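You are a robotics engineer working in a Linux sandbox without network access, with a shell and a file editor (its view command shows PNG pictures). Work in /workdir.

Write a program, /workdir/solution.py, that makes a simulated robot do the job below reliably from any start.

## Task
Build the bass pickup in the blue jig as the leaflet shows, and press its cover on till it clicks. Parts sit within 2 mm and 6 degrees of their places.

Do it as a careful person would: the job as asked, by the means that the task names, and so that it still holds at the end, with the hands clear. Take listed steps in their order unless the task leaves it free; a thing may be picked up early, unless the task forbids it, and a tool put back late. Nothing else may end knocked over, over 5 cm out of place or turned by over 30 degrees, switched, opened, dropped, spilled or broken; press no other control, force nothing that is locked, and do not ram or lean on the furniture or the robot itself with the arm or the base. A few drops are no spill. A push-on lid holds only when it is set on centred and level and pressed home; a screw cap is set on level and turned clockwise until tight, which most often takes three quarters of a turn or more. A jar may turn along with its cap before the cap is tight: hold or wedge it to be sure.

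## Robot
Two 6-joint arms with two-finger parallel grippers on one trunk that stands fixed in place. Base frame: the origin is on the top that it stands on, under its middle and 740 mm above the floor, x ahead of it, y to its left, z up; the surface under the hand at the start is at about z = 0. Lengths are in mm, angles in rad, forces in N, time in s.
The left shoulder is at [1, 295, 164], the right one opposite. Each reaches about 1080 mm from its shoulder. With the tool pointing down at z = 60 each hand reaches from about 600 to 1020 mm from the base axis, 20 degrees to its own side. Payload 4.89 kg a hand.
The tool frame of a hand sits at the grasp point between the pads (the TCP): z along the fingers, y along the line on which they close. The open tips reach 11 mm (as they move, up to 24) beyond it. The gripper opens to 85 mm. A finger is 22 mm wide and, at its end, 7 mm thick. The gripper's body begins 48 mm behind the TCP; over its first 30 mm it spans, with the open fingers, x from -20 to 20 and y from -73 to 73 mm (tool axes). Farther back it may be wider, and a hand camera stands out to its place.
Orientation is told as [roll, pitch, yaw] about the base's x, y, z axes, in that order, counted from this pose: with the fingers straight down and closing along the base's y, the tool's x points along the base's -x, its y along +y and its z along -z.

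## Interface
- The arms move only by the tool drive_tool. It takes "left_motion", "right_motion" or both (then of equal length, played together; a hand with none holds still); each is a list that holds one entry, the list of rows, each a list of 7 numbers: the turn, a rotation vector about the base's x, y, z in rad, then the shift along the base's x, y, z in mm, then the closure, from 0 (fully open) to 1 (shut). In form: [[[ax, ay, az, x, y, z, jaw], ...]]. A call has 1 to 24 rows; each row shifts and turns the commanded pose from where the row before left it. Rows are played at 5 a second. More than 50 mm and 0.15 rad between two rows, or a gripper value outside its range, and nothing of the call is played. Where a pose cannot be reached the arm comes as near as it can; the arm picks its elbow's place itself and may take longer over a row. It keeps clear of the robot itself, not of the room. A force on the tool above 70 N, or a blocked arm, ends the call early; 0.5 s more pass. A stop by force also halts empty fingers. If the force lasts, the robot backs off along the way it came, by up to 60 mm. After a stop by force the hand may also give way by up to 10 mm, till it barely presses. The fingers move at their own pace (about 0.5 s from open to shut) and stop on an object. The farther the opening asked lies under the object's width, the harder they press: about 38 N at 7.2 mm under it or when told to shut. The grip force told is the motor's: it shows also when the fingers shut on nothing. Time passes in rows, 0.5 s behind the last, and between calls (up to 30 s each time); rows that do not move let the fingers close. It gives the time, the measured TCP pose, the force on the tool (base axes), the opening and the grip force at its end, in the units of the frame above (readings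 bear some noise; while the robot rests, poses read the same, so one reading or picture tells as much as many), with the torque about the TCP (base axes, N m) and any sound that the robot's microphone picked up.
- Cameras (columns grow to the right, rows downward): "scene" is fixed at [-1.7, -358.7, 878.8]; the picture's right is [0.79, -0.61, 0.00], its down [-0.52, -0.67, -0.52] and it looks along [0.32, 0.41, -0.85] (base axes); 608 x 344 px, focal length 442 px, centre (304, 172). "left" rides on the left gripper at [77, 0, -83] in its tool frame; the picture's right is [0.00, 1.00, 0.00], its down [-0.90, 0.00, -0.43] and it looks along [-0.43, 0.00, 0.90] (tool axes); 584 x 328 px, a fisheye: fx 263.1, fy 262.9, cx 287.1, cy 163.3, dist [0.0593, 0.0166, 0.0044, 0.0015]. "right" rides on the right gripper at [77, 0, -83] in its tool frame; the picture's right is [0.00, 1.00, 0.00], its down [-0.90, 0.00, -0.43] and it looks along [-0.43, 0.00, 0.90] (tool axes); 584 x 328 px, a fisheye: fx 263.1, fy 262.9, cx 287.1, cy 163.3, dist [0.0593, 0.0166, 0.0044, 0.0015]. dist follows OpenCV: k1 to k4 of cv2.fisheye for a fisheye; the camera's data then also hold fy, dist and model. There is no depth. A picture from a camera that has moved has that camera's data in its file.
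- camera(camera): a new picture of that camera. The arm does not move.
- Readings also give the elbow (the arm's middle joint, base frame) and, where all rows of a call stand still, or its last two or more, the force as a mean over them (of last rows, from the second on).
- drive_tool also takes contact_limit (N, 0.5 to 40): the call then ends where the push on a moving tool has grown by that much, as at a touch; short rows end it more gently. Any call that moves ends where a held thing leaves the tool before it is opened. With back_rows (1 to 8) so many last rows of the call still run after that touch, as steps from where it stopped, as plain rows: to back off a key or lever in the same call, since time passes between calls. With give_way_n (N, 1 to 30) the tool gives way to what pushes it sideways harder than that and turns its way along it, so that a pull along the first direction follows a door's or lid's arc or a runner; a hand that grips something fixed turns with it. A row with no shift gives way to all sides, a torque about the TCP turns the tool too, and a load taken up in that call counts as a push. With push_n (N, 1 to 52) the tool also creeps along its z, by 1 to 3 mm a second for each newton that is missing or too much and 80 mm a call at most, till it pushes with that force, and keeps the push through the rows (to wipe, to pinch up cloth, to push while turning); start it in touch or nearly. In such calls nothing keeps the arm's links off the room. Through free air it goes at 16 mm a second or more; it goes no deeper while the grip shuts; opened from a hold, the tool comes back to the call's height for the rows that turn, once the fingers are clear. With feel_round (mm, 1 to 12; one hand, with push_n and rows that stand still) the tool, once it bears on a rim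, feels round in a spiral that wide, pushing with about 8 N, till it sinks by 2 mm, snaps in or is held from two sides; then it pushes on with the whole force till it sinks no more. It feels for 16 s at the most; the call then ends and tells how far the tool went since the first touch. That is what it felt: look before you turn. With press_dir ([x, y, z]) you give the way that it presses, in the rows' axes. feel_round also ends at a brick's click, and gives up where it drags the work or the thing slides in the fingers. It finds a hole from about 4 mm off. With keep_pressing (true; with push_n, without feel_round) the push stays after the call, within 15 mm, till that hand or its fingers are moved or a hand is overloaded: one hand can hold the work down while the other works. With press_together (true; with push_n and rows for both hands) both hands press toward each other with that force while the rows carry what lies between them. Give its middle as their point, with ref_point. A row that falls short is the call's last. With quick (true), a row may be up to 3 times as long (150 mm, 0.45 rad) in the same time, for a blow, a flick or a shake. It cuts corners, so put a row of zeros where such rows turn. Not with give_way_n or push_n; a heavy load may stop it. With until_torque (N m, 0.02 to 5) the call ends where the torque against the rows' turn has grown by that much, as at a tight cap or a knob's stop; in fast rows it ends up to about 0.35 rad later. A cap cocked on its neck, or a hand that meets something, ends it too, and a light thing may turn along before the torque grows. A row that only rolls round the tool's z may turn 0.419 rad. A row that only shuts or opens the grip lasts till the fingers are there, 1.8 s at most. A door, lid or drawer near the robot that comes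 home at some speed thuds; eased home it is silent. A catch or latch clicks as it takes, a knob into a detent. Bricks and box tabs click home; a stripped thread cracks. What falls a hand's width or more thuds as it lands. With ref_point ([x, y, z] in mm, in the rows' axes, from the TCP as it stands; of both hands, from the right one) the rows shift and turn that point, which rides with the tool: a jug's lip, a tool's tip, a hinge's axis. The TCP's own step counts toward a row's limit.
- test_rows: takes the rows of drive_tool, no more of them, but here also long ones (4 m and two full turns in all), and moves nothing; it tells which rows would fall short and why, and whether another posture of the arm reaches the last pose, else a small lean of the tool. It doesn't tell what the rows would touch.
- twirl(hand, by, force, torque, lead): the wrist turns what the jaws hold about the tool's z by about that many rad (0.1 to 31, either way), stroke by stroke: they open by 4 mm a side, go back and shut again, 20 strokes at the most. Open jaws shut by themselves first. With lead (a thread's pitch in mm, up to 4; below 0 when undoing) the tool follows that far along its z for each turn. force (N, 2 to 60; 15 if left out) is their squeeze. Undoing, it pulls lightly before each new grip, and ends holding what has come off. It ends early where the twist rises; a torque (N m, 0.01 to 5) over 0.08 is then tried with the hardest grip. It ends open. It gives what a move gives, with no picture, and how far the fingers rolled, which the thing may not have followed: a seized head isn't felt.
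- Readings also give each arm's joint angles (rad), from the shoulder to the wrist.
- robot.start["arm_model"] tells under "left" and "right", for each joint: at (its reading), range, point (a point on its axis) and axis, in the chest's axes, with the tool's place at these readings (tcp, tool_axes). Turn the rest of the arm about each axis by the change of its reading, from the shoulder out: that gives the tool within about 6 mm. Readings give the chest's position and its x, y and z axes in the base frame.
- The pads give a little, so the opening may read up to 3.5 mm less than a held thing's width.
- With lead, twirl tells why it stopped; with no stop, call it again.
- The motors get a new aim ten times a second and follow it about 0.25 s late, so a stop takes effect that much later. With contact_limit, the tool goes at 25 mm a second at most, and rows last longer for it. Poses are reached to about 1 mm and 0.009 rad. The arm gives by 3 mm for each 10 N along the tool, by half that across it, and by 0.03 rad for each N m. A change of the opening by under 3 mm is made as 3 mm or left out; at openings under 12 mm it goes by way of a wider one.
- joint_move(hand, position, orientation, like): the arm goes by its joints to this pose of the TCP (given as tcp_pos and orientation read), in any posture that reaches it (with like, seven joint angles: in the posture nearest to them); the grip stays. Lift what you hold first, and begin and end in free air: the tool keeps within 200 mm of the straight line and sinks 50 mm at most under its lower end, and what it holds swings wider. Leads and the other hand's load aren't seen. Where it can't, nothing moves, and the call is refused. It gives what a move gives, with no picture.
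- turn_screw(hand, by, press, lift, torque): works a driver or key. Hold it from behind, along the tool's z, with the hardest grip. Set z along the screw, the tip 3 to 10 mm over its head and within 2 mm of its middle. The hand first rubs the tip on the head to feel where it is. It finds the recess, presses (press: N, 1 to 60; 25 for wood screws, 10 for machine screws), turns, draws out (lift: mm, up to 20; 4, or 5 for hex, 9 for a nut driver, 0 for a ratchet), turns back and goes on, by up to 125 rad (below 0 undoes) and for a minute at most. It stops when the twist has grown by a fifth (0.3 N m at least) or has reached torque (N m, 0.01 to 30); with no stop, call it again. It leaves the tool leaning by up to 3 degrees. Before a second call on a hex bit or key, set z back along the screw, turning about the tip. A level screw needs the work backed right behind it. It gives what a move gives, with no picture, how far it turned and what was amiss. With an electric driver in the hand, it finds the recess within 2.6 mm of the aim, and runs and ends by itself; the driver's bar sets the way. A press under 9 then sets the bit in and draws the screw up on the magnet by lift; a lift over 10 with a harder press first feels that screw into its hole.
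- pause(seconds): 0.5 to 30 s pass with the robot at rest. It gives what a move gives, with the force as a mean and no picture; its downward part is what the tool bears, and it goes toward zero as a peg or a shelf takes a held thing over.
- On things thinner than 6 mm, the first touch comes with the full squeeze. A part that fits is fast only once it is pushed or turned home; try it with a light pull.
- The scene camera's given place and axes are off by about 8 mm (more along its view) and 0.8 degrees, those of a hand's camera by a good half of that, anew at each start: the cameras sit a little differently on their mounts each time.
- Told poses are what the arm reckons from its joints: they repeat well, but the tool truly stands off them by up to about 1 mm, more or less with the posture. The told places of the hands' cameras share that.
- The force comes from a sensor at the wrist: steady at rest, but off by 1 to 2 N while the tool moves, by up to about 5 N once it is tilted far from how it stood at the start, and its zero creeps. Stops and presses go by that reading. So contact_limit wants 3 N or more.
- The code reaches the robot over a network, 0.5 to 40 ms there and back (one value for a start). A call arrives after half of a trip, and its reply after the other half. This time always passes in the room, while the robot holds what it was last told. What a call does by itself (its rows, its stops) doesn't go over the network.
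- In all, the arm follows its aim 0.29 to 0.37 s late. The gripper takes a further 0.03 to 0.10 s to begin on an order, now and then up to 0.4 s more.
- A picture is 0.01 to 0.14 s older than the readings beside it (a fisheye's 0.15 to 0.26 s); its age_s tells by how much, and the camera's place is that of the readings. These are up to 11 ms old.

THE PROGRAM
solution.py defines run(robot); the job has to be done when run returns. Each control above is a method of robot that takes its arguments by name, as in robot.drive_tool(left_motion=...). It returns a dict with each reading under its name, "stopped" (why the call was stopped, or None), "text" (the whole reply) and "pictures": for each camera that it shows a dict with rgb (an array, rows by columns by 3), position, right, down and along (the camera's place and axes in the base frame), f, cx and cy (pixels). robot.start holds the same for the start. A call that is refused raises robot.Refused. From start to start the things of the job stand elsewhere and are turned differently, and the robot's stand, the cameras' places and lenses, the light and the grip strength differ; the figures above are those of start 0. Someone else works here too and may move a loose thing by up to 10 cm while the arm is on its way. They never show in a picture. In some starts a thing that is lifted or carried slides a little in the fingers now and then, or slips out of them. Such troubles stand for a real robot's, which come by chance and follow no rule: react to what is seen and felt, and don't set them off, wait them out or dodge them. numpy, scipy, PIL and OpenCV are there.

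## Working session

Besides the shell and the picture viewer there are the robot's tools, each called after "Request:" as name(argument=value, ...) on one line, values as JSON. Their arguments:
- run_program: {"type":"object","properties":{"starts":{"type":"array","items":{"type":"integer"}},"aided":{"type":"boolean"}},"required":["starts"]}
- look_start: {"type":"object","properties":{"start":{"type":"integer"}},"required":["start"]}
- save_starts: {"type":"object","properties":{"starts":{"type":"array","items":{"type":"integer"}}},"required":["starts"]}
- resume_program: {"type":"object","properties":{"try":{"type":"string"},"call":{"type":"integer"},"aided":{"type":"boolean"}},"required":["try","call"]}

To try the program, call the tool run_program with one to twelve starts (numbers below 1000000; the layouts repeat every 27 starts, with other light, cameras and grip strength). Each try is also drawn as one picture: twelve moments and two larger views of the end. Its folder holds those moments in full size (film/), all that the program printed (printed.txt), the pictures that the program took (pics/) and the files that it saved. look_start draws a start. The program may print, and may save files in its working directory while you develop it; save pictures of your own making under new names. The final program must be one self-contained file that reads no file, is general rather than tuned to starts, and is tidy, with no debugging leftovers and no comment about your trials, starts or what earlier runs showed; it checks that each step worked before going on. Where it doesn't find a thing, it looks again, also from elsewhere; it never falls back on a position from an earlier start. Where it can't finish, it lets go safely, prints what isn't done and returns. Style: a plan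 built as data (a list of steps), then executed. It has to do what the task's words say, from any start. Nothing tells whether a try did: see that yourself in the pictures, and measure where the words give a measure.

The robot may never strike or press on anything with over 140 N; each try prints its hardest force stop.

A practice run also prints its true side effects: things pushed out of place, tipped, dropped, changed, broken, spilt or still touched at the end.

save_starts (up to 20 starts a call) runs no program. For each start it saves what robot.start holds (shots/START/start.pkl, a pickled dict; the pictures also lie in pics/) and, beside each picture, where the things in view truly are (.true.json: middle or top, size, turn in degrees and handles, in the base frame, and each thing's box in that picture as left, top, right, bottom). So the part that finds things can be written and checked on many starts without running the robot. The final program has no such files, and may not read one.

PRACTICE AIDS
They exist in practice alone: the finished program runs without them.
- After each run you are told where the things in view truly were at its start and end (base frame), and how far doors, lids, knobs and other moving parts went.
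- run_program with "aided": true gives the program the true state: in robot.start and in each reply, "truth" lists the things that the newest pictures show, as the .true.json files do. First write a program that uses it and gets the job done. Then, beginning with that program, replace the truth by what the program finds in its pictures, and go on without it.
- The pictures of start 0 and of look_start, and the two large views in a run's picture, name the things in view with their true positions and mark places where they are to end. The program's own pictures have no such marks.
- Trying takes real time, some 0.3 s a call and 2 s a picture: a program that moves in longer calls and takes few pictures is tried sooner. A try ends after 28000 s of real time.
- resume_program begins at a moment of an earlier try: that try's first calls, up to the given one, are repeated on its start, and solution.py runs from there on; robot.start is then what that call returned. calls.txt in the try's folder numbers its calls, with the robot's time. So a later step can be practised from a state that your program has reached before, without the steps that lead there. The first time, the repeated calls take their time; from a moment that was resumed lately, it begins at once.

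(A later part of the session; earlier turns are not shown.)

```bash
cd /workdir && cat src/1_shapes.py src/5_grips.py
```

```text
"""Build the bass pickup in its blue jig, in the order of the leaflet, and click its cover on.

Parts are found by fitting their drawings to the edges in the hand cameras' pictures. PLAN, at the
end of this file, lists the steps; each is carried out and checked before the next one begins.

Lengths are in mm and angles in rad. A frame is a 4 x 4 matrix; a pose is the six numbers x, y, z,
roll, pitch, yaw. A part's frame lies in the middle of its underside, x along it and z up. A hand's
frame lies at the TCP with z up the fingers, y along their closing line and the camera toward -x.
"""
import contextlib
import copy
import functools
import itertools
import re
from collections import namedtuple
from dataclasses import dataclass

import cv2
import numpy as np
from numpy.linalg import inv, norm
from scipy import ndimage
from scipy.spatial.transform import Rotation


class Trouble(Exception):
    """Something did not work out; the step that met it may look again and retry."""


class Stuck(Exception):
    """The job cannot go on."""


# ---------------------------------------------------------------- frames

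def frame(x=0.0, y=0.0, z=0.0, roll=0.0, pitch=0.0, yaw=0.0):
    result = np.eye(4)
    result[:3, :3] = Rotation.from_euler("xyz", [roll, pitch, yaw]).as_matrix()
    result[:3, 3] = x, y, z
    return result


def wrap(angle, period=2 * np.pi):
    return (angle + period / 2) % period - period / 2


def pose_of(matrix, near_yaw=0.0):
    roll, pitch, yaw = Rotation.from_matrix(matrix[:3, :3]).as_euler("xyz")
    return np.r_[matrix[:3, 3], roll, pitch, near_yaw + wrap(yaw - near_yaw)]


def yaw_of(matrix):
    return np.arctan2(matrix[1, 0], matrix[0, 0])


def tilt_of(matrix):
    return np.arccos(np.clip(matrix[2, 2], -1, 1))


def levelled(matrix, z=0.0):
    return frame(*matrix[:2, 3], z, yaw=yaw_of(matrix))


def apply(matrix, points):
    """Points (n, 3) carried by one frame or by a stack of frames."""
    return np.asarray(points, float) @ np.swapaxes(matrix[..., :3, :3], -1, -2) + matrix[..., None, :3, 3]


def spot(matrix, point):
    return apply(matrix, [point])[0]


def nudge(step):
    """The frame (or stack of frames) of a shift and a rotation vector."""
    step = np.asarray(step, float)
    result = np.zeros(step.shape[:-1] + (4, 4))
    result[..., :3, :3] = Rotation.from_rotvec(step[..., 3:]).as_matrix()
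    result[..., :3, 3] = step[..., :3]
    result[..., 3, 3] = 1
    return result


def step_between(first, second):
    """The shift and rotation vector that lead from one frame to another, in the first one's axes."""
    change = inv(first) @ second
    return np.r_[change[:3, 3], Rotation.from_matrix(change[:3, :3]).as_rotvec()]


def unit(vectors):
    return vectors / (norm(vectors, axis=-1, keepdims=True) + 1e-12)


def raised(pose, by):
    return pose + [0, 0, by, 0, 0, 0]


# ---------------------------------------------------------------- drawings of the things

TRAY_TOP, RACK_TOP, BLOCK_TOP = 8.0, 12.5, 14.5
PLATE_SEAT, PLATE_THICK, SPACER_THICK, MAGNET_THICK, COIL_THICK, COVER_HIGH = 28.4, 1.8, 6.5, 6.1, 12.7, 22.0
PIN_X, PIN_TOP, PIN_RADIUS, ROW_Y, POLE_PITCH = 51.0, 20.5, 1.3, 12.5, 18.0
POLE_RADIUS, POLE_LONG, POLE_BEVEL = 4.75, 19.0, 0.7
POLE_XS = POLE_PITCH * np.arange(-2, 3)
SIDES = (-1, 1)
RACK_HOLES = np.array([(x, -205 + 32 * k) for x in (-105, -65) for k in range(-2, 3)], float)


def box(x, y, z):
    """A box from its three spans, each a pair of ends or half a width."""
    return np.array([(-span, span) if np.isscalar(span) else sorted(span) for span in (x, y, z)], float).T


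def samples(points, directions):
    """Rows of a point, the edge's direction there and a weight: the samples of one edge err alike,
    so that many count for little more than a few."""
    return np.c_[points, directions, np.full(len(points), 1 / (0.25 + 0.12 * len(points)))]


def line(start, end, spacing=2.5, trim=1.5):
    start, end = np.array(start, float), np.array(end, float)
    length = norm(end - start)
    along = (end - start) / length
    steps = np.linspace(trim, length - trim, max(2, round(length / spacing)))
    return samples(start + steps[:, None] * along, np.tile(along, (len(steps), 1)))


def rim(solid, z, spacing=2.5, trim=1.5):
    (x0, y0, _), (x1, y1, _) = solid
    corners = [(x0, y0, z), (x1, y0, z), (x1, y1, z), (x0, y1, z)]
    return np.vstack([line(corners[k - 1], corners[k], spacing, trim) for k in range(4)])


def ring(x, y, z, radius, count, arc=(0, 2 * np.pi)):
    turn = arc[0] + (np.arange(count) + 0.5) * (arc[1] - arc[0]) / count
    outward = np.c_[np.cos(turn), np.sin(turn), np.zeros(count)]
    return samples((x, y, z) + radius * outward, np.cross((0, 0, 1), outward))


@dataclass(eq=False)
class Shape:
    name: str
    boxes: list             # what it fills, to tell what it hides and what would touch it
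    edges: list = ()        # samples of the edges that show in a picture
    face: list = ()         # lines on its top that show its own colour
    holes: list = ()        # the mouths of its holes for pole pieces
    round: bool = False     # a cylinder about z, whose edges are drawn as seen from +x and above
    kind: object = None     # the usual drawing of the same part

    def __post_init__(self):
        self.boxes, self.kind = np.array(self.boxes), self.kind or self
        self.edges = np.vstack(self.edges) if len(self.edges) else np.zeros((0, 7))
        self.face = np.vstack(self.face)[:, :3] if len(self.face) else np.zeros((0, 3))
        self.low, self.high = self.boxes[:, 0].min(0), self.boxes[:, 1].max(0)


def draw_jig():
    base, pad, top = box(85.1, 50.1, (0, 20)), box(49.9, 18.7, (20, 26.7)), 32.5
    boxes, edges = [base, pad], [rim(base, 20, 3.5, 3), rim(base, 0, 5, 3), rim(pad, pad[1, 2], 4)]
    for end in SIDES:
        boxes.append(box((63.3 * end, 67.7 * end), 34.6, (20, top)))
        edges += [line((63.3 * end, -30.1, z), (63.3 * end, 30.1, z)) for z in (20.5, top)]
        edges.append(line((67.7 * end, -34.6, top), (67.7 * end, 34.6, top), 4))
        for side in SIDES:
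            boxes.append(box((40.6 * end, 63.3 * end), (30.1 * side, 34.6 * side), (20, top)))
            edges += [line((40.6 * end, y * side, z), (63.3 * end, y * side, z), 3)
                      for y in (30.1, 34.6) for z in (20.2, top)]
    return Shape("jig", boxes, edges, [rim(box(77, 43, 0), 20, 12)])


def draw_plate():
    sheet = box(62, 29, (0, PLATE_THICK))
    pins = [box(PIN_RADIUS, PIN_RADIUS, (0, PIN_TOP)) + (PIN_X * end, ROW_Y * side, 0) for end in SIDES for side in SIDES]
    return Shape("baseplate", [sheet] + pins, [rim(sheet, PLATE_THICK, 2, 3)],
                 [rim(box(42, y, 0), PLATE_THICK, 8) for y in (8, 22)])


def draw_spacer():
    top = SPACER_THICK
    whole, slot = box(57, 12, (0, top)), box(44.6, 6.5, (0, top))
    boxes = [box(57, (6.5 * side, 12 * side), (0, top)) for side in SIDES]
    boxes += [box((44.6 * end, 57 * end), 12, (0, top)) for end in SIDES]
    edges = [rim(whole, top), rim(whole, 0, 4), rim(slot, top), rim(slot, 0, 4)]
    edges += [ring(PIN_X * end, 0, top, 1.7, 10) for end in SIDES]
    return Shape("spacer", boxes, edges, [rim(box(47, 9.2, 0), top, 5)])


def draw_magnet():
    top = MAGNET_THICK
    return Shape("magnet", [box(44, 6, (0, top))], [rim(box(44, 5.8, 0), top, 1.7)], [rim(box(40, 2, 0), top, 5)])


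def draw_coil():
    top = COIL_THICK
    whole = box(57, 12, (0, top))
    edges = [rim(whole, top)] + [ring(x, 0, top, 4.8, 16) for x in POLE_XS]
    edges += [ring(PIN_X * end, 0, top, 1.55, 8) for end in SIDES]
    return Shape("coil", [whole], edges, [rim(box(46, 8.5, 0), top, 5)], [(x, 0, top) for x in POLE_XS])


def draw_cover():
    whole = box(61.2, 28.3, (0, COVER_HIGH))
    edges = [rim(whole, COVER_HIGH), rim(whole, 0, 4)]
    edges += [ring(x, ROW_Y * side, COVER_HIGH, 5.45, 12) for x in POLE_XS for side in SIDES]
    return Shape("cover", [whole], edges, [rim(box(50, y, 0), COVER_HIGH, 8) for y in (2, 23)])


def draw_tumbled(shape):
    """A flat part with the edges that show when it leans or stands on its side."""
    edges, (x, y, top) = [shape.edges], shape.high
    if shape in (MAGNET, COIL):
        edges.append(shape.edges * [1, 1, -1, 1, 1, 1, 1] + [0, 0, top, 0, 0, 0, 0])
    if shape in (MAGNET, SPACER, COVER):
        edges += [line((x * end, y * side, 0), (x * end, y * side, top), 1.5, 1) for end in SIDES for side in SIDES]
    return Shape(shape.name, shape.boxes, edges, [shape.face], kind=shape)


def draw_pole(outline_only=False):
    """Unlike the other parts, a pole piece has its frame in its very middle."""
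    half, radius, bevel = POLE_LONG / 2, POLE_RADIUS, POLE_BEVEL
    top = (8, (np.pi - 1.1, np.pi + 1.1)) if outline_only else (20,)
    edges = [ring(0, 0, half - bevel / 2, radius - bevel / 2, *top),
             ring(0, 0, bevel / 2 - half, radius - bevel / 2, 8, (-1.3, 1.3))]
    edges += [line((0, radius * side, -half), (0, radius * side, half), 2.2, 2) for side in SIDES]
    return Shape("pole piece", [box(radius, radius, half)], edges, [ring(0, 0, half, 2, 6)], round=True)


def draw_trays():
    """Both trays, in the bench's frame: midway between them, x away from the robot."""
    trays = [box(135, (120 * side, 290 * side), (-1, TRAY_TOP)) for side in SIDES]
    rack = box((-122, -48), (-284, -126), (0, RACK_TOP))
    edges = [rim(tray, z, 6, 4) for tray in trays for z in (0, TRAY_TOP)]
    edges += [rim(rack, z, 6, 4) for z in (TRAY_TOP, RACK_TOP)]
    edges += [ring(x, y, RACK_TOP, 5.0, 12) for x, y in RACK_HOLES]
    return Shape("trays", trays + [rack], edges, holes=[(x, y, RACK_TOP) for x, y in RACK_HOLES])


JIG, PLATE, SPACER, MAGNET = draw_jig(), draw_plate(), draw_spacer(), draw_magnet()
COIL, COVER, POLE, TRAYS = draw_coil(), draw_cover(), draw_pole(), draw_trays()
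POLE_OUTLINE = draw_pole(outline_only=True)
TUMBLED = {shape: draw_tumbled(shape) for shape in (PLATE, SPACER, MAGNET, COIL, COVER)}

# What stands round the trays, in the bench's frame: the wall, its shelf on brackets, the cabinet, the leaflet.
BRACKETS = [box((x, 385), (y - 10, y + 10), (z, 545)) for y in (-419, 243) for x, z in ((280, 480), (340, 410))]
FURNITURE = Shape("furniture", [box((385, 500), 1200, (0, 1200)), box((140, 500), 1200, (545, 640)), *BRACKETS,
                                box((-600, 115), (-1200, -690), (0, 290))])
LEAFLET = Shape("leaflet", [box((0, 200), 214, (0, 320))])
LEAFLET_FRAME = frame(x=132, pitch=0.5)
BENCH_TOP = Shape("bench", [box(2000, 2000, (-50, 0))])
TRUNK = Shape("trunk", [box((-100, 70), 50, (0, 135))])
ARM_FOOT = Shape("arm's foot", [box(x, y, (0, 90)) for x, y in ((76, 30), (58, 58), (30, 76))])


@dataclass(eq=False)
class Thing:
    shape: Shape
    frame: np.ndarray
    views: list = ()        # close pictures of it where it is now

    @property
    def position(self):
        return self.frame[:3, 3]


def width_of(shape):
    return shape.high[1] - shape.low[1]


def tip_reach(opening):
    """How far the finger tips stand beyond the TCP."""
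    return np.interp(opening, [17, 25, 34, 51, 68, 85], [24.4, 24.2, 23.4, 20.9, 16.8, 11.0])


def finger_boxes(opening):
    half, tip = opening / 2, -tip_reach(opening)
    sections = [(11, (half, half + 7.2), (tip, tip + 38)),
                (8, (half + 7, half + 11), (tip + 10, tip + 38)),
                (8, (half + 7, half + 16), (tip + 24, tip + 38)),
                (20, (max(half - 10, 6), half + 24), (tip + 38, tip + 52)),
                (20, (6, half + 36), (tip + 52, 48)),
                (20, (0, half + 36), (48, 60))]
    return [box(x, np.array(y) * side, z) for x, y, z in sections for side in SIDES]


@functools.cache
def swept_tips(width, opening):
    """Points on the finger tips, both at an opening and shut to a width."""
    points = skin(finger_boxes(width)[:2] + finger_boxes(opening)[:2], 4)
    return points[points[:, 2] < 0]


@functools.cache
def hand_skin(opening):
    """Points on a hand, its camera and its wrist."""
    fingers = finger_boxes(opening)
    body = [box(20, 64 + opening / 9, (48, 90)), box(40, 42, (78, 150)), box((-104, -40), 24, (70, 120))]
    return np.vstack([skin(fingers[:2], 4), skin(fingers[2:6], 7), skin(fingers[6:] + body, 14),
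                      skin([box(42, 42, (150, 280))], 30)])


def skin(boxes, spacing):
    """Points spread over the faces of boxes."""
    points = []
    for low, high in boxes:
        ticks = [np.linspace(a, b, int(np.ceil((b - a) / spacing)) + 1) for a, b in zip(low, high)]
        grid = np.stack(np.meshgrid(*ticks), -1).reshape(-1, 3)
        points.append(grid[((grid == low) | (grid == high)).any(1)])
    return np.vstack(points)


def gaps(points, things, limit=30.0):
    """For each point the distance to the nearest thing, below zero inside one, `limit` at most."""
    result = np.full(len(points), limit)
    for thing in things:
        local = apply(inv(thing.frame), points)
        near = np.flatnonzero(((local > thing.shape.low - limit) & (local < thing.shape.high + limit)).all(1))
        if len(near):
            low, high = thing.shape.boxes[:, 0], thing.shape.boxes[:, 1]
            out = np.maximum(low - local[near, None], local[near, None] - high)
            distance = norm(np.maximum(out, 0), axis=2) + np.minimum(out.max(2), 0)
            result[near] = np.minimum(result[near], distance.min(1))
    return result


def hidden(points, eye, things):
    """Which points lie behind one of the things, seen from the eye."""
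    result = np.zeros(len(points), bool)
    for thing in things:
        back = inv(thing.frame)
        start = apply(back, points)[:, None]
        way = spot(back, eye) - start
        way[abs(way) < 1e-9] = 1e-9
        first = (thing.shape.boxes[:, 0] + 0.2 - start) / way
        second = (thing.shape.boxes[:, 1] - 0.2 - start) / way
        enter, leave = np.minimum(first, second).max(2), np.maximum(first, second).min(2)
        result |= ((enter < leave) & (leave > 0) & (enter < 1)).any(1)
    return result


# ---------------------------------------------------------------- choosing grips

# `direct` tells whether a part so held may go straight to its seat.
Grasp = namedtuple("Grasp", "cost hand width opening direct")
HOVER = 45.0            # how far short of a thing the hand stops to look at it
GRIP_DEPTHS = {PLATE: (5.0, 4.0, 3.3), SPACER: (4.5,), MAGNET: (4.0,), COIL: (5.0,), COVER: (11.0, 7.0)}
HALF_TURNS = (np.eye(4), frame(yaw=np.pi))
POLE_REACH = tip_reach(2 * POLE_RADIUS)
STEEPEST = 1.1          # how far the hand leans to take a lying pole piece by its end


def flat_grasps(thing):
    """Sets of ways to take a flat part across its width. It is held near its top, so that the
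    fingers leave room for its neighbours in the jig. Where they cannot get under the baseplate's
    thin edge, they take it by the two pins at one of its ends. A part that stands on its side is
    taken across its thickness."""
    kind, roll = thing.shape.kind, np.arctan2(thing.frame[2, 1], thing.frame[2, 2])
    top, wide, holds = kind.face[0, 2], width_of(kind), []
    asides = {end * aside for aside in (0, 6, 12, 20, 30, 40, 50) for end in SIDES if aside < kind.high[0]}
    if abs(roll) < 0.95:
        holds += [(2 * rank + abs(aside) / 5, frame(x=aside, z=top - depth), wide, abs(aside) <= 20)
                  for rank, depth in enumerate(GRIP_DEPTHS[kind]) for aside in asides]
    if kind is PLATE:
        holds += [(6, frame(x=(PIN_X - inward) * end, z=top + 4), 2 * (ROW_Y + PIN_RADIUS), True)
                  for end in SIDES for inward in (2, -3)]
    elif abs(roll) > 0.6:
        flank = frame(z=top / 2, roll=-np.sign(roll) * np.pi / 2)
        holds += [(8 + abs(aside) / 5, flank @ frame(x=aside, z=wide / 2 - 6), top, False) for aside in asides]
    for (cost, tips, width, direct), turn in itertools.product(holds, HALF_TURNS):
        hand = thing.frame @ tips @ frame(z=tip_reach(width)) @ turn
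        yield [Grasp(cost + (play < 8), hand, width, width + play, direct and thing.shape is kind) for play in (12, 6.5)]


def foot_room(x, z, slant):
    """How high the finger tips would stay over the bench if they stood a pole piece on it, whose
    middle lies at x and z from theirs. Nil at a slant at which the rest of the hand would not."""
    return (POLE_LONG / 2 - 11 * abs(np.sin(slant)) - x * np.sin(slant) - z * np.cos(slant)) * (-1.1 < slant < 0.62)


def pole_grasps(pole):
    """Sets of ways to take a pole piece, one for each attitude of the hand. Best is a grip from above
    on an upright one; next, one by which it can be stood up; last, one by which to lay it elsewhere:
    across it or by both its ends."""
    tilt, bearing = attitude_of(pole.frame)
    upright = tilt < 0.05
    x, z = (ticks.ravel() for ticks in np.meshgrid(np.arange(-16, 16.1), np.arange(-8, 4, 0.5)))
    along = np.linspace(-POLE_LONG / 2, POLE_LONG / 2, 77)
    if upright:
        attitudes = itertools.product(np.arange(16) * np.pi / 8, (0, -0.2, 0.2, 0.45, 0.7))
    else:
        attitudes = itertools.product((bearing, bearing + np.pi), np.arange(-0.6, STEEPEST + 0.05, 0.1))
    for yaw, pitch in attitudes:
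        slant = wrap(tilt * np.cos(yaw - bearing) - pitch, np.pi)
        on_pad = (abs(x[:, None] + along * np.sin(slant)) < 10) & (z[:, None] + along * np.cos(slant) > 1)
        contact, foot = POLE_LONG * on_pad.mean(1), foot_room(x, z, slant)
        direct = upright & (abs(slant) < 0.25) & (foot > 10.5)
        costs = np.select([contact < 3, direct, foot > 2, contact > 6],
                          [np.inf, 6 * abs(slant) + abs(contact - 4.2) + 0.2 * abs(x) + 0.3 * (14 - foot).clip(0),
                           10 + 3 * abs(slant) + (6 - contact).clip(0) + (5 - foot).clip(0) + 0.1 * abs(x),
                           26 + 4 * abs(pitch) + 0.3 * (14 - contact).clip(0) + 0.1 * abs(x)], np.inf)
        attitude = frame(*pole.position, pitch=pitch, yaw=yaw)
        yield [Grasp(costs[k] + (play < 8), attitude @ nudge([-x[k], 0, POLE_REACH - z[k], 0, 0, 0]),
                     2 * POLE_RADIUS, 2 * POLE_RADIUS + play, direct[k])
               for k in np.argsort(costs)[:30 if upright else 250] if costs[k] < np.inf for play in (11, 6.5)]
    for side, pitch in itertools.product(SIDES if tilt > 1.5 else (), (0, -0.25, 0.25, 0.5, 0.75)):
        attitude = frame(*pole.position, pitch=pitch, yaw=bearing + side * np.pi / 2)
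        yield [Grasp(34 + 4 * abs(pitch) + 0.3 * abs(aside) + high + (play < 8),
                     attitude @ frame(x=aside, z=POLE_REACH + high - 3), POLE_LONG, POLE_LONG + play, False)
               for aside in (0, -4, 4, -8, 8) for high in (0, 1, 2) for play in (11, 6.5)]


def backed(pose, by):
    """A hand's pose drawn back along its fingers."""
    return np.r_[spot(frame(*pose), (0, 0, by)), pose[3:]]


def roomy_grasps(thing, others):
    """Of each set of ways to take a thing, the best for which the hand has room."""
    found = []
    near, close = ([other for other in others if gaps(thing.position[None], [other], far)[0] < far] for far in (330, 90))
    for grasps in filter(None, pole_grasps(thing) if thing.shape is POLE else flat_grasps(thing)):
        tips = [apply(grasp.hand, swept_tips(grasp.width, grasp.opening)) for grasp in grasps]
        rooms = np.minimum.reduceat(gaps(np.vstack(tips), close, 8.0), np.cumsum([0, *map(len, tips[:-1])]))
        roomy = [grasp._replace(cost=grasp.cost + 6 / (1 + max(room, 0)))
                 for grasp, room in zip(grasps, rooms) if room > 0.4]
        for grasp in sorted(roomy, key=lambda grasp: grasp.cost)[:4]:
            points = hand_skin(grasp.opening)
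            points = points[points[:, 2] > 9 - POLE_REACH]
            if gaps(apply(grasp.hand, np.vstack([points, points + [0, 0, HOVER / 2]])), near, 8.0).min() > 1:
                found.append(grasp)
                break
    return found


def ways_out(thing, others, bearings):
    """Level shifts, the shortest first, by which a thing would slide to where a hand has room for it."""
    outline = apply(thing.frame, skin(thing.shape.boxes, 6))
    allowed = np.minimum(gaps(outline, others), 0) - 1.2
    ways = [np.array([np.cos(bearing), np.sin(bearing), 0]) for bearing in bearings]
    for length in range(10, 121, 10):
        ways = [way for way in ways if all((gaps(outline + (length + more) * way, others) > allowed).all() for more in (-5, 0, 5))]
        for way in ways:
            if roomy_grasps(Thing(thing.shape, frame(*(length - 5) * way) @ thing.frame), others):
                yield (length + 5) * way


def touches(thing):
    """The frames of an upright hand whose shut finger tips would bear on a thing's top."""
    outline = apply(thing.frame, skin(thing.shape.boxes[:1] if thing.shape.kind is PLATE else thing.shape.boxes, 3))
    middle = (outline.min(0) + outline.max(0)) / 2
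    for aside, turn in itertools.product((0, -4, 4, -7, 7), range(4)):
        hand = frame(*middle[:2], yaw=yaw_of(thing.frame)) @ frame(y=aside, yaw=(turn + 1) * np.pi / 2)
        under = (abs(apply(inv(hand), outline)[:, :2]) < (10, 6)).all(1)
        if under.any():
            yield hand @ frame(z=outline[under, 2].max() + tip_reach(0))
```

```bash
cd /workdir && cat src/7_job.py src/8_plan.py
```

```text
# ---------------------------------------------------------------- handling the parts

LONGEST_DROP = 7.6      # a part is let go no higher over its seat than this
SNAP_FORCE = 36.0
ATTEMPTS = 14
TOPPLING = 0.95         # let go at this roll, a flat part falls onto its underside
# Parts whose bevels let the hand feel them in, if they are held up this high over their seats.
FELT_IN = {POLE: 8.0, COVER: 5.2}
TAMP_OPENINGS = {SPACER: 10.0, COVER: 38.0}
# How far a part may be from where it is thought to be, along and about its own axes.
IN_THE_HAND = (1.0, 0.4, 0.5, 0.005, 0.008, 0.006)
POLE_IN_HAND = (2.0, 0.25, 0.4, 0.005, 0.03, 1e-4)
SLID_IN_HAND = (3.0, 0.3, 2.0, 0.005, 0.08, 0.005)
# How far the grip on a part that was put down may stray from the one intended.
STRAYS = np.vstack([sign * np.diag([15, 15, 0, 0, 0, 0.15])[[0, 1, 5]] for sign in SIDES])
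# Where to try, along and across the seat, as long as a flat part bears on a rim.
TRIES = [(0, 0), (0, 0), (0.8, 0), (-0.8, 0), (0, 0.7), (0, -0.7), (1.6, 0), (-1.6, 0)]


class Job(Scout):
    """Moves the parts into the jig."""

    def __init__(self, robot):
        super().__init__(robot)
        self.failed = []        # the hand's frames in grasps that came to nothing
        self.part = None        # the part at work, until it is known to rest somewhere

    # ------------------------------------------------ taking

    def go_to_grasp(self, thing):
        """Bring a hand over a thing for the best grasp in reach. Tells that grasp, or None."""
        rig = self.rig
        grasps = roomy_grasps(thing, rig.obstacles(thing))
        for arm in rig.arms.values():
            choices = [(grasp.cost + 0.3 * abs(pose[5] - arm.aim[5]) + 15 * self.failures(grasp), grasp, pose)
                       for grasp in grasps for pose in rig.windings(arm, grasp.hand)]
            for _, grasp, pose in sorted(choices, key=lambda choice: choice[0]):
                if rig.reaches(arm, pose) and rig.reaches(arm, backed(pose, HOVER)):
                    self.use(arm)
                    if rig.travel(arm, backed(pose, HOVER), grasp.opening, then=[pose, raised(pose, 40)]):
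                        return grasp
        return None

    def drag_free(self, shape):
        """Slide a thing round which the fingers have no room to a freer place, pressing on its top."""
        rig, points = self.rig, hand_skin(0.0)
        bearings = [yaw_of(thing.frame) + k * np.pi / 4 for thing in (rig.bench, self.built["jig"]) for k in range(8)]
        for thing, arm in itertools.product(self.stock(shape), rig.arms.values()):
            others = rig.obstacles(thing)
            poses = [pose for hand in touches(thing) for pose in rig.windings(arm, hand) if rig.reaches(arm, pose)]
            ways = itertools.islice(ways_out(thing, others, bearings), 12 if poses else 0)
            drags = ((way, pose, pose + np.r_[way, 0, 0, 0]) for way in ways for pose in poses)
            free = (drag for drag in drags if rig.clearance(points, [drag[1], *between(*drag[1:], 8, 1)], others) > 1.5)
            for way, pose, goal in itertools.islice(free, 8):
                self.use(arm)
                if rig.travel(arm, raised(pose, 30), 0.0, then=[pose, goal]):
                    return self.drag(thing, way)

    def drag(self, thing, way):
        """Lower the finger tips onto a thing, draw it along a way and see where it ends."""
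        rig, arm = self.rig, self.arm
        rig.creep(arm, raised(arm.aim, -22), step=5)
        if not rig.creep(arm, raised(arm.aim, -12), force=5, step=1):
            rig.drive(arm, raised(arm.aim, -1.8))
            rig.creep(arm, arm.aim + np.r_[way, 0, 0, 0], force=15, step=4)
        rig.drive(arm, raised(arm.aim, 8), raised(arm.aim, 40), step=8)
        self.relocate(thing, thing.position + way)

    def failures(self, grasp):
        """How often a grasp much like this one has failed."""
        changes = [step_between(grasp.hand, hand @ turn) for hand in self.failed for turn in HALF_TURNS]
        return sum(norm(change[:3]) < 5 and norm(change[3:]) < 0.15 for change in changes)

    def feel_top(self, thing, pose):
        """Touch a thing's top with the shut finger tips. Tells by how much it lies nearer to the hand
        than the pictures showed."""
        rig, arm = self.rig, self.arm
        top = backed(pose, thing.shape.face[0, 2] + tip_reach(0) - spot(inv(thing.frame), pose[:3])[2])
        rig.drive(arm, backed(top, 12), opening=0, settle=2)
        rig.creep(arm, backed(top, 3), force=5, step=3)
        touched = not rig.creep(arm, backed(top, -2.5), force=3, step=0.4)
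        nearer = spot(inv(frame(*top)), rig.pose(arm)[:3])[2]
        rig.drive(arm, backed(top, 12), step=5)
        return nearer if touched and abs(nearer) < 2.5 else 0.0

    def take(self, thing, grasp):
        """Look once more, go down to a thing, grip it and lift it."""
        rig, arm, before, name = self.rig, self.arm, thing.frame, thing.shape.name
        self.failed.append(grasp.hand)
        if not self.confirm(thing):
            raise Trouble(f"the {name} is no longer where it was")
        change = frame(*(thing.position - before[:3, 3])) if thing.shape is POLE else thing.frame @ inv(before)
        pose = pose_of(change @ grasp.hand @ frame(y=-arm.middle), arm.aim[5])
        if thing.shape is MAGNET:
            nearer = self.feel_top(thing, pose)
            pose, thing.frame = backed(pose, nearer), thing.frame @ frame(z=nearer)
            rig.set_opening(arm, grasp.opening)
        else:
            rig.drive(arm, backed(pose, 25))
        if rig.creep(arm, backed(pose, 7), force=5, step=5):
            rig.creep(arm, pose)
        if norm(rig.pose(arm)[:3] - pose[:3]) > 2.2:
            rig.drive(arm, backed(arm.aim, 25), step=8)
            raise Trouble(f"the hand met something before it got to the {name}")
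        rig.set_opening(arm, grasp.width - 8)
        if not grasp.width - 4 < rig.width(arm) < grasp.width + 1.5:
            rig.set_opening(arm, grasp.opening)
            raise Trouble(f"the fingers missed the {name}")
        self.hold(thing, grasp.width)
        self.failed.pop()
        rig.drive(arm, raised(arm.aim, 8), step=3)
        rig.drive(arm, raised(arm.aim, 32), step=12)

    def hold(self, thing, width):
        """Note that the hand holds a thing: the pads bring it to their middle and square to them."""
        arm = self.arm
        grip = inv(frame(*self.rig.pose(arm))) @ thing.frame
        if thing.shape is POLE or abs(grip[2, 1]) < 0.7:
            pitch = np.arctan2(grip[0, 2], grip[2, 2]) if thing.shape is POLE else np.arctan2(-grip[2, 0], grip[0, 0])
            turn = {"roll": np.pi / 2} if width == POLE_LONG else {"pitch": wrap(pitch, np.pi)}
            grip, thing.shape = frame(grip[0, 3], arm.middle, grip[2, 3], **turn), thing.shape.kind
        arm.held, arm.span, thing.views = thing, width, []
        arm.grip = arm.taken = grip

    def release(self):
        rig, arm = self.rig, self.arm
        pressing = max(rig.force(arm)[2] - 1, 0)
        if pressing > 2:
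            rig.drive(arm, raised(arm.aim, pressing / 3.3), step=1.5)
        arm.held = None
        rig.drive(arm, arm.aim, opening=arm.span + 8, settle=1)
        rig.drive(arm, backed(arm.aim, 12), step=4)
        rig.drive(arm, raised(arm.aim, 18))

    def way_to_rest(self):
        """How to put the held thing on the bench: a pole piece upright if the grip allows, a part
        that is held on its side so that it topples onto its underside. Tells the frames of the thing
        and of the hand, and of the hand as it will take the thing again."""
        arm, shape = self.arm, self.arm.held.shape
        if shape is not POLE:
            roll = 0 if shape is shape.kind else np.sign(arm.grip[2, 1]) * TOPPLING
            rest = frame(z=width_of(shape) / 2 * abs(np.sin(roll)), roll=roll)
            return rest, rest @ inv(arm.grip), frame(z=shape.face[0, 2] + 16)
        (x, _, z), axis = arm.grip[:3, 3], arm.grip[:3, 2]
        if arm.span != POLE_LONG and foot_room(x, z + POLE_REACH, np.arctan2(axis[0], axis[2])) > 1.5:
            standing = frame(z=POLE_LONG / 2)
            return standing, standing @ inv(arm.grip), frame(z=POLE_LONG - 5 + POLE_REACH)
        lying = frame(z=POLE_RADIUS, yaw=np.pi / 2 * (arm.span == POLE_LONG))
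        low = -z + POLE_LONG / 2 * abs(axis[2]) + POLE_RADIUS * norm(axis[:2])
        return (lying @ frame(pitch=np.pi / 2), frame(x=-x, z=max(low, POLE_REACH)),
                lying @ frame(pitch=STEEPEST) @ frame(x=-5, z=POLE_REACH + 3))

    def set_down(self):
        """Put what the hand holds on a free place of the bench, where it is easy to take again."""
        rig, arm, thing = self.rig, self.arm, self.arm.held
        rest, hand, again = self.way_to_rest()
        others = [other for other in rig.obstacles() if other.shape is not BENCH_TOP]
        outline, points = apply(rest, skin(thing.shape.boxes, 10)), hand_skin(arm.span + 12)
        spots = apply(rig.bench.frame, [(x, y, 0) for x in range(-200, 120, 25) for y in range(-210, 211, 30)])
        places = [frame(x, y, yaw=yaw_of(rig.bench.frame) + turn * np.pi / 4)
                  for x, y, _ in spots[gaps(spots, others, 40.0) > 24] for turn in range(8)]
        choices = [(norm(pose[:2] - arm.aim[:2]) + norm(place[:3, 3] - rig.bench.position) + 30 * abs(pose[5] - arm.aim[5]),
                    pose, place) for place in places for pose in rig.windings(arm, place @ hand)]
        for _, pose, place in sorted(choices, key=lambda choice: choice[0]):
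            next_grip = pose_of(place @ again, pose[5])
            poses = [pose, raised(pose, 48), backed(next_grip, HOVER), next_grip]
            if (gaps(apply(place, outline), others).min() > 18 and rig.clearance(points, poses, others) > 6
                    and all(rig.reaches(arm, each + stray) for each in poses[2:] for stray in STRAYS)
                    and rig.travel(arm, raised(pose, 48), then=poses)):
                rig.creep(arm, raised(pose, 6), step=6)
                rig.creep(arm, raised(pose, -4), force=3, step=0.7)
                thing.frame = frame(*(rig.pose(arm) - pose)[:2]) @ place @ rest
                return self.release()
        rig.creep(arm, raised(arm.aim, -arm.aim[2]), force=3, step=3)
        self.release()

    # ------------------------------------------------ placing

    def seat_of(self, step):
        return self.built[step.host].frame @ frame(*step.offset)

    def seat_poses(self, step):
        """The poses in which the hand would hold its part in its seat, the nearest first."""
        arm, seat = self.arm, self.seat_of(step)
        poses = [pose for turn in HALF_TURNS for pose in self.rig.windings(arm, seat @ turn @ inv(arm.grip))]
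        return sorted(poses, key=lambda pose: abs(pose[5] - arm.aim[5]))

    def lowest(self, pose):
        """How near to such a pose the hand may go before a finger would touch what is built."""
        points = swept_tips(self.arm.span, self.arm.span + 8)
        return next(height for height in np.arange(0, 99, 0.5)
                    if self.rig.clearance(points, [raised(pose, height)], self.built.values()) > 0.7)

    def headroom(self, step):
        """How high over its seat a part passes everything that is built."""
        top = max(thing.position[2] + thing.shape.high[2] for thing in self.built.values())
        return top - self.seat_of(step)[2, 3] - step.shape.low[2]

    def hovers(self, step, seated):
        """Where to stop and look before going down to a pose. A pole piece stops over the jig's bare
        margin, against whose blue its outline shows; a part that would hide the jig stops beside it."""
        jig, seat = self.built["jig"].frame, self.seat_of(step)[:3, 3]
        ahead, side = np.sign([frame(*seated)[:3, 0] @ jig[:3, 0], spot(inv(jig), seat)[1]])
        if step.shape is POLE:
            stops = [spot(jig, (-45 * ahead, 41 * side, 0))]
        elif step.shape in (PLATE, COVER):
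            stops = sorted(apply(jig, [(0, 84 * side, 0) for side in SIDES]), key=lambda stop: norm(stop - self.arm.aim[:3]))
        else:
            stops = []
        return [seated + np.r_[(stop - seat)[:2], self.headroom(step) + 22, 0, 0, 0] for stop in (*stops, seat)]

    def go_over_seat(self, step):
        """Carry the part to the jig. Tells whether the grip on it allows to seat it."""
        rig, arm = self.rig, self.arm
        points, others = hand_skin(arm.span + 8), rig.obstacles(*self.built.values())
        poses = [pose for pose in self.seat_poses(step) if rig.reaches(arm, pose) and self.lowest(pose) < LONGEST_DROP
                 and rig.clearance(points, [pose, raised(pose, 30)], others) > 2]
        return any(rig.travel(arm, hover, then=[raised(pose, 20), pose]) for pose in poses for hover in self.hovers(step, pose))

    def gauge_pole(self):
        """Fit the outline of the pole piece in the hand to a new picture, which is returned."""
        arm, view = self.arm, self.look()
        outline = Thing(POLE_OUTLINE, view.hand @ arm.grip)
        shifts = np.arange(-4, 4.1, 0.25)
        frames = np.array([view.hand @ frame(x=x) @ arm.grip for x in shifts])
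        merits = support(outline, frames, [view], [], 0.7) * np.exp(-0.5 * (shifts / 5) ** 2)
        outline.frame = frames[merits.argmax()]
        fit([outline], [view], POLE_IN_HAND, reaches=(1.5, 1.25, 1.25))
        arm.held.frame, arm.grip = outline.frame, inv(view.hand) @ outline.frame
        return view

    def watch_grip(self):
        """Fit the flat part in the hand to a new picture, which is returned. If it seems to have slid,
        it is sought anew with the help of a second picture that has another background."""
        arm, view = self.arm, self.look()
        held = arm.held
        held.frame = view.hand @ arm.grip
        fit([held], [view], IN_THE_HAND, expected=view.hand @ arm.taken)
        arm.grip = inv(view.hand) @ held.frame
        if agreement([held], [view]) > 0.62:
            arm.middle += 0.3 * (arm.grip[1, 3] - arm.middle)
            return view
        self.rig.drive(arm, raised(arm.aim, 18), arm.aim + [9, 9, 18, 0, 0, 0], settle=2)
        earlier, view = copy.copy(view), self.look()
        earlier.told, earlier.fingers = view.told, view.fingers
        held.frame = view.hand @ arm.grip
        slid = Thing(held.shape, held.frame)
        home_in(slid, [earlier, view], SLID_IN_HAND, rounds=5)
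        fit([slid], [earlier, view], SLID_IN_HAND, expected=held.frame)
        self.slide = (agreement([held], [earlier, view]), agreement([slid], [earlier, view]), inv(view.hand) @ slid.frame)
        if agreement([slid], [earlier, view]) > agreement([held], [earlier, view]) + 0.15:
            held.frame = slid.frame
            arm.grip = arm.taken = inv(view.hand) @ slid.frame
        return view

    def sight(self, step, view, play=0.4):
        """Fit the jig and the host of a step's part to a picture. Tells whether the jig is still there."""
        if not self.refit(view, play):
            return False
        if play and step.host != "jig":
            fit([self.built[step.host]], [view], 0.75 * play * IN_ITS_PLAY, self.screens())
        return True

    def insert(self, step, aside):
        """Lower the part into its seat as far as the fingers may go. Tells whether it went in."""
        rig, arm = self.rig, self.arm
        seated = self.seat_poses(step)[0]
        seated[:3] += self.seat_of(step)[:3, :2] @ aside
        lowest = max(self.lowest(seated) - 1, -1.0)
        above = raised(seated, max(arm.aim[2] - seated[2], step.entry + 4))
        rig.creep(arm, above, raised(seated, step.entry + 4), force=10, step=2, settle=0)
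        if rig.creep(arm, raised(seated, step.entry + 2.5), step=0.5):
            rig.creep(arm, raised(seated, step.entry - 2), force=5, step=0.4)
        for force in (5, 8, 11):
            height = rig.pose(arm)[2] - seated[2]
            if height < max(lowest, 0) + 1.5:
                break
            if force == 8 and height > FELT_IN.get(step.shape, np.inf):
                rig.drive(arm, arm.aim, settle=2, push_n=7, feel_round=3.5, press_dir=[0, 0, -1])
            rig.creep(arm, np.r_[arm.aim[:2], seated[2] + lowest, arm.aim[3:]], force=force, step=1)
        return rig.pose(arm)[2] < seated[2] + min(max(step.entry - 1.3, lowest + 0.5), LONGEST_DROP)

    def snap(self):
        """Press the cover down till it clicks."""
        self.rig.creep(self.arm, raised(self.arm.aim, -16), force=SNAP_FORCE)

    def tamp(self, step):
        """Press a part home with the finger tips, rubbing it round if it stands a little proud of its
        seat. Tells whether it ends at the right height."""
        rig, arm, shape = self.rig, self.arm, step.shape
        opening = TAMP_OPENINGS.get(shape, 0.0)
        hand = self.seat_of(step) @ frame(z=shape.face[0, 2] + tip_reach(opening))
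        flush = min((pose for turn in HALF_TURNS for pose in rig.windings(arm, hand @ turn)),
                    key=lambda pose: abs(pose[5] - arm.aim[5]))
        rig.drive(arm, raised(flush, max(arm.aim[2] - flush[2], 24)), opening=opening, settle=2)
        rig.creep(arm, raised(flush, 10), force=5, step=5)
        self.felt = []
        for radius in (0, 1.5, 3):
            if radius:
                circle = np.c_[ring(0, 0, 0, radius, 12)[:, :3], np.zeros((12, 3))]
                rig.drive(arm, *(arm.aim + circle), arm.aim, step=0.7, push_n=4)
            rig.creep(arm, np.r_[arm.aim[:2], flush[2] - 4, arm.aim[3:]], force=10, step=1.5)
            if shape is COVER and rig.pose(arm)[2] < flush[2] + 4:
                self.snap()
            proud = rig.pose(arm)[2] - flush[2]
            self.felt.append(proud)
            if not 1.6 < proud < 12:
                break
        rig.drive(arm, raised(arm.aim, 8), raised(arm.aim, 26), step=9)
        return abs(proud) < 1.6

    def looks_seated(self, step, thing):
        """Whether a new picture shows a part down in its seat."""
        self.rig.drive(self.arm, raised(self.arm.aim, 20), opening=JAW_SPAN, settle=2)
        view, others = self.look(), self.screens(thing)
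        thing.frame = self.seat_of(step)
        self.refit(view, 1.0)
        seat = thing.frame = self.seat_of(step)
        if thing.shape is POLE:
            heights = np.arange(-2, 12, 0.5)
            merits = pole_merit(np.array([seat @ frame(z=z) for z in heights]), [view], [], 0.7)
            self.note = (merits.max(), heights[merits.argmax()])
            return merits.max() > 0.1 and heights[merits.argmax()] < 1.8
        if thing.shape is not MAGNET:
            fit([thing], [view], IN_ITS_PLAY, others)
        self.note = agreement([thing], [view], others, 1.75)
        return self.note > 0.4 and (thing.shape is not MAGNET or has_its_colour(thing, [view], others))

    def check_seat(self, step, thing):
        """Whether a part that has been let go sits right, to the eye and to the touch."""
        if step.shape is POLE or (step.shape is COVER and self.rig.clicked):
            return self.looks_seated(step, thing) or self.tamp(step)
        return self.tamp(step) and self.looks_seated(step, thing)

    def place(self, step):
        """Seat the part that hangs over the jig, and let it go."""
        rig, arm, is_pole = self.rig, self.arm, step.shape is POLE
        watch = self.gauge_pole if is_pole else self.watch_grip
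        if not self.sight(step, watch()):
            self.follow_jig()
            if not (self.go_over_seat(step) and self.sight(step, watch())):
                raise Trouble("the jig has been moved out of reach")
        rig.drive(arm, raised(self.seat_poses(step)[0], self.headroom(step) + 14), step=15)
        for aside in TRIES[:1] if is_pole else TRIES:
            rig.creep(arm, raised(self.seat_poses(step)[0], step.entry + 6), force=6, step=5, settle=2)
            self.sight(step, self.look() if is_pole else watch(), 0 if step.shape is COVER else 0.4)
            if self.insert(step, aside):
                rig.clicked = False
                if step.shape is COVER:
                    self.snap()
                return self.release()
        raise Trouble(f"the {step.shape.name} did not go in")

    # ------------------------------------------------ one step of the plan

    def fetch(self, step):
        """Bring a hand over a part for a step: first one that lies on the jig, else the handiest.
        Tells the part and the grasp."""
        def trouble(thing):
            on_jig = gaps(thing.position[None], [self.built["jig"]])[0] < 30 and thing.position[2] > 20
            return norm(thing.position - self.seat_of(step)[:3, 3]) + 500 * tilt_of(thing.frame) - 2000 * on_jig

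        for remedy in (None, self.review, *[self.drag_free] * 3):
            if remedy:
                remedy(step.shape)
            for thing in sorted(self.stock(step.shape), key=trouble):
                grasp = self.go_to_grasp(thing)
                if grasp:
                    return thing, grasp
        raise Stuck(f"there is no {step.shape.name} that a hand can take")

    def attempt(self, step):
        """Take a part and seat it, or put it down for a better grip. Tells whether it is seated."""
        thing, grasp = self.fetch(step)
        self.part = thing
        self.take(thing, grasp)
        if not (grasp.direct and self.go_over_seat(step)):
            self.set_down()
            self.part = None
            if tilt_of(thing.frame) > 0.05 and not (thing.shape is POLE and self.inspect(thing)):
                self.relocate(thing, thing.position)
            return False
        self.place(step)
        if not self.check_seat(step, thing):
            raise Trouble(f"the {step.shape.name} is not in its seat")
        return True

    def recover(self, step):
        """After a mishap, put the part down or find where it is. Tells whether that is in its seat."""
        rig, arm, thing = self.rig, self.arm, self.part
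        point = thing.position
        rig.drive(arm, raised(arm.aim, 25), step=10)
        if arm.held:
            self.set_down()
            self.part = None
            return False
        if norm(point[:2] - self.seat_of(step)[:2, 3]) < 20 and self.tamp(step):
            if self.looks_seated(step, thing) or step.shape is POLE:
                return True
        self.part = None
        self.mishaps.append(point)
        self.relocate(thing, point)
        return False

    def build(self, step):
        """Fetch a part, put it in its seat and check it there; after a mishap, try again."""
        for _ in range(ATTEMPTS):
            try:
                if (self.part and self.recover(step)) or self.attempt(step):
                    self.built[step.name], self.part = self.part, None
                    return
            except Trouble as trouble:
                print(f"{step.name}: {trouble}")
        raise Stuck(f"the {step.name} could not be fitted")

    def withdraw(self):
        """Put down whatever is still held and take the hand clear of the work."""
        rig, arm = self.rig, self.arm
        if arm.held:
            with contextlib.suppress(Trouble):
                rig.drive(arm, raised(arm.aim, 25), step=10)
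                self.set_down()
        with contextlib.suppress(Trouble):
            rig.park(arm)
# ---------------------------------------------------------------- the plan

# A part's seat lies at an offset from its host; `entry` tells how far over it the two first meet.
Step = namedtuple("Step", "name shape host offset entry")
ROWS = {"far": ROW_Y, "near": -ROW_Y}
COIL_FOOT = PLATE_THICK + SPACER_THICK

PLAN = [
    Step("baseplate", PLATE, "jig", (0, 0, PLATE_SEAT), 6.0),
    *[Step(f"{row} spacer", SPACER, "baseplate", (0, y, PLATE_THICK), PIN_TOP - PLATE_THICK) for row, y in ROWS.items()],
    *[Step(f"{row} magnet", MAGNET, f"{row} spacer", (0, 0, 0), SPACER_THICK) for row in ROWS],
    *[Step(f"{row} coil", COIL, "baseplate", (0, y, COIL_FOOT), PIN_TOP - COIL_FOOT) for row, y in ROWS.items()],
    *[Step(f"{row} pole piece {k + 1}", POLE, f"{row} coil", (x, 0, POLE_LONG / 2), COIL_THICK + 1)
      for row in ROWS for k, x in enumerate(POLE_XS)],
    Step("cover", COVER, "baseplate", (0, 0, PLATE_THICK), 6.8),
]


def run(robot):
    job = Job(robot)
    try:
        job.survey()
        for step in PLAN:
            job.build(step)
    except (Trouble, Stuck, robot.Refused) as reason:
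        print(f"Stopped: {reason}")
    finally:
        undone = [step.name for step in PLAN if step.name not in job.built]
        print("Not done: " + ", ".join(undone) if undone else "The pickup is built and its cover is on.")
        job.withdraw()
```

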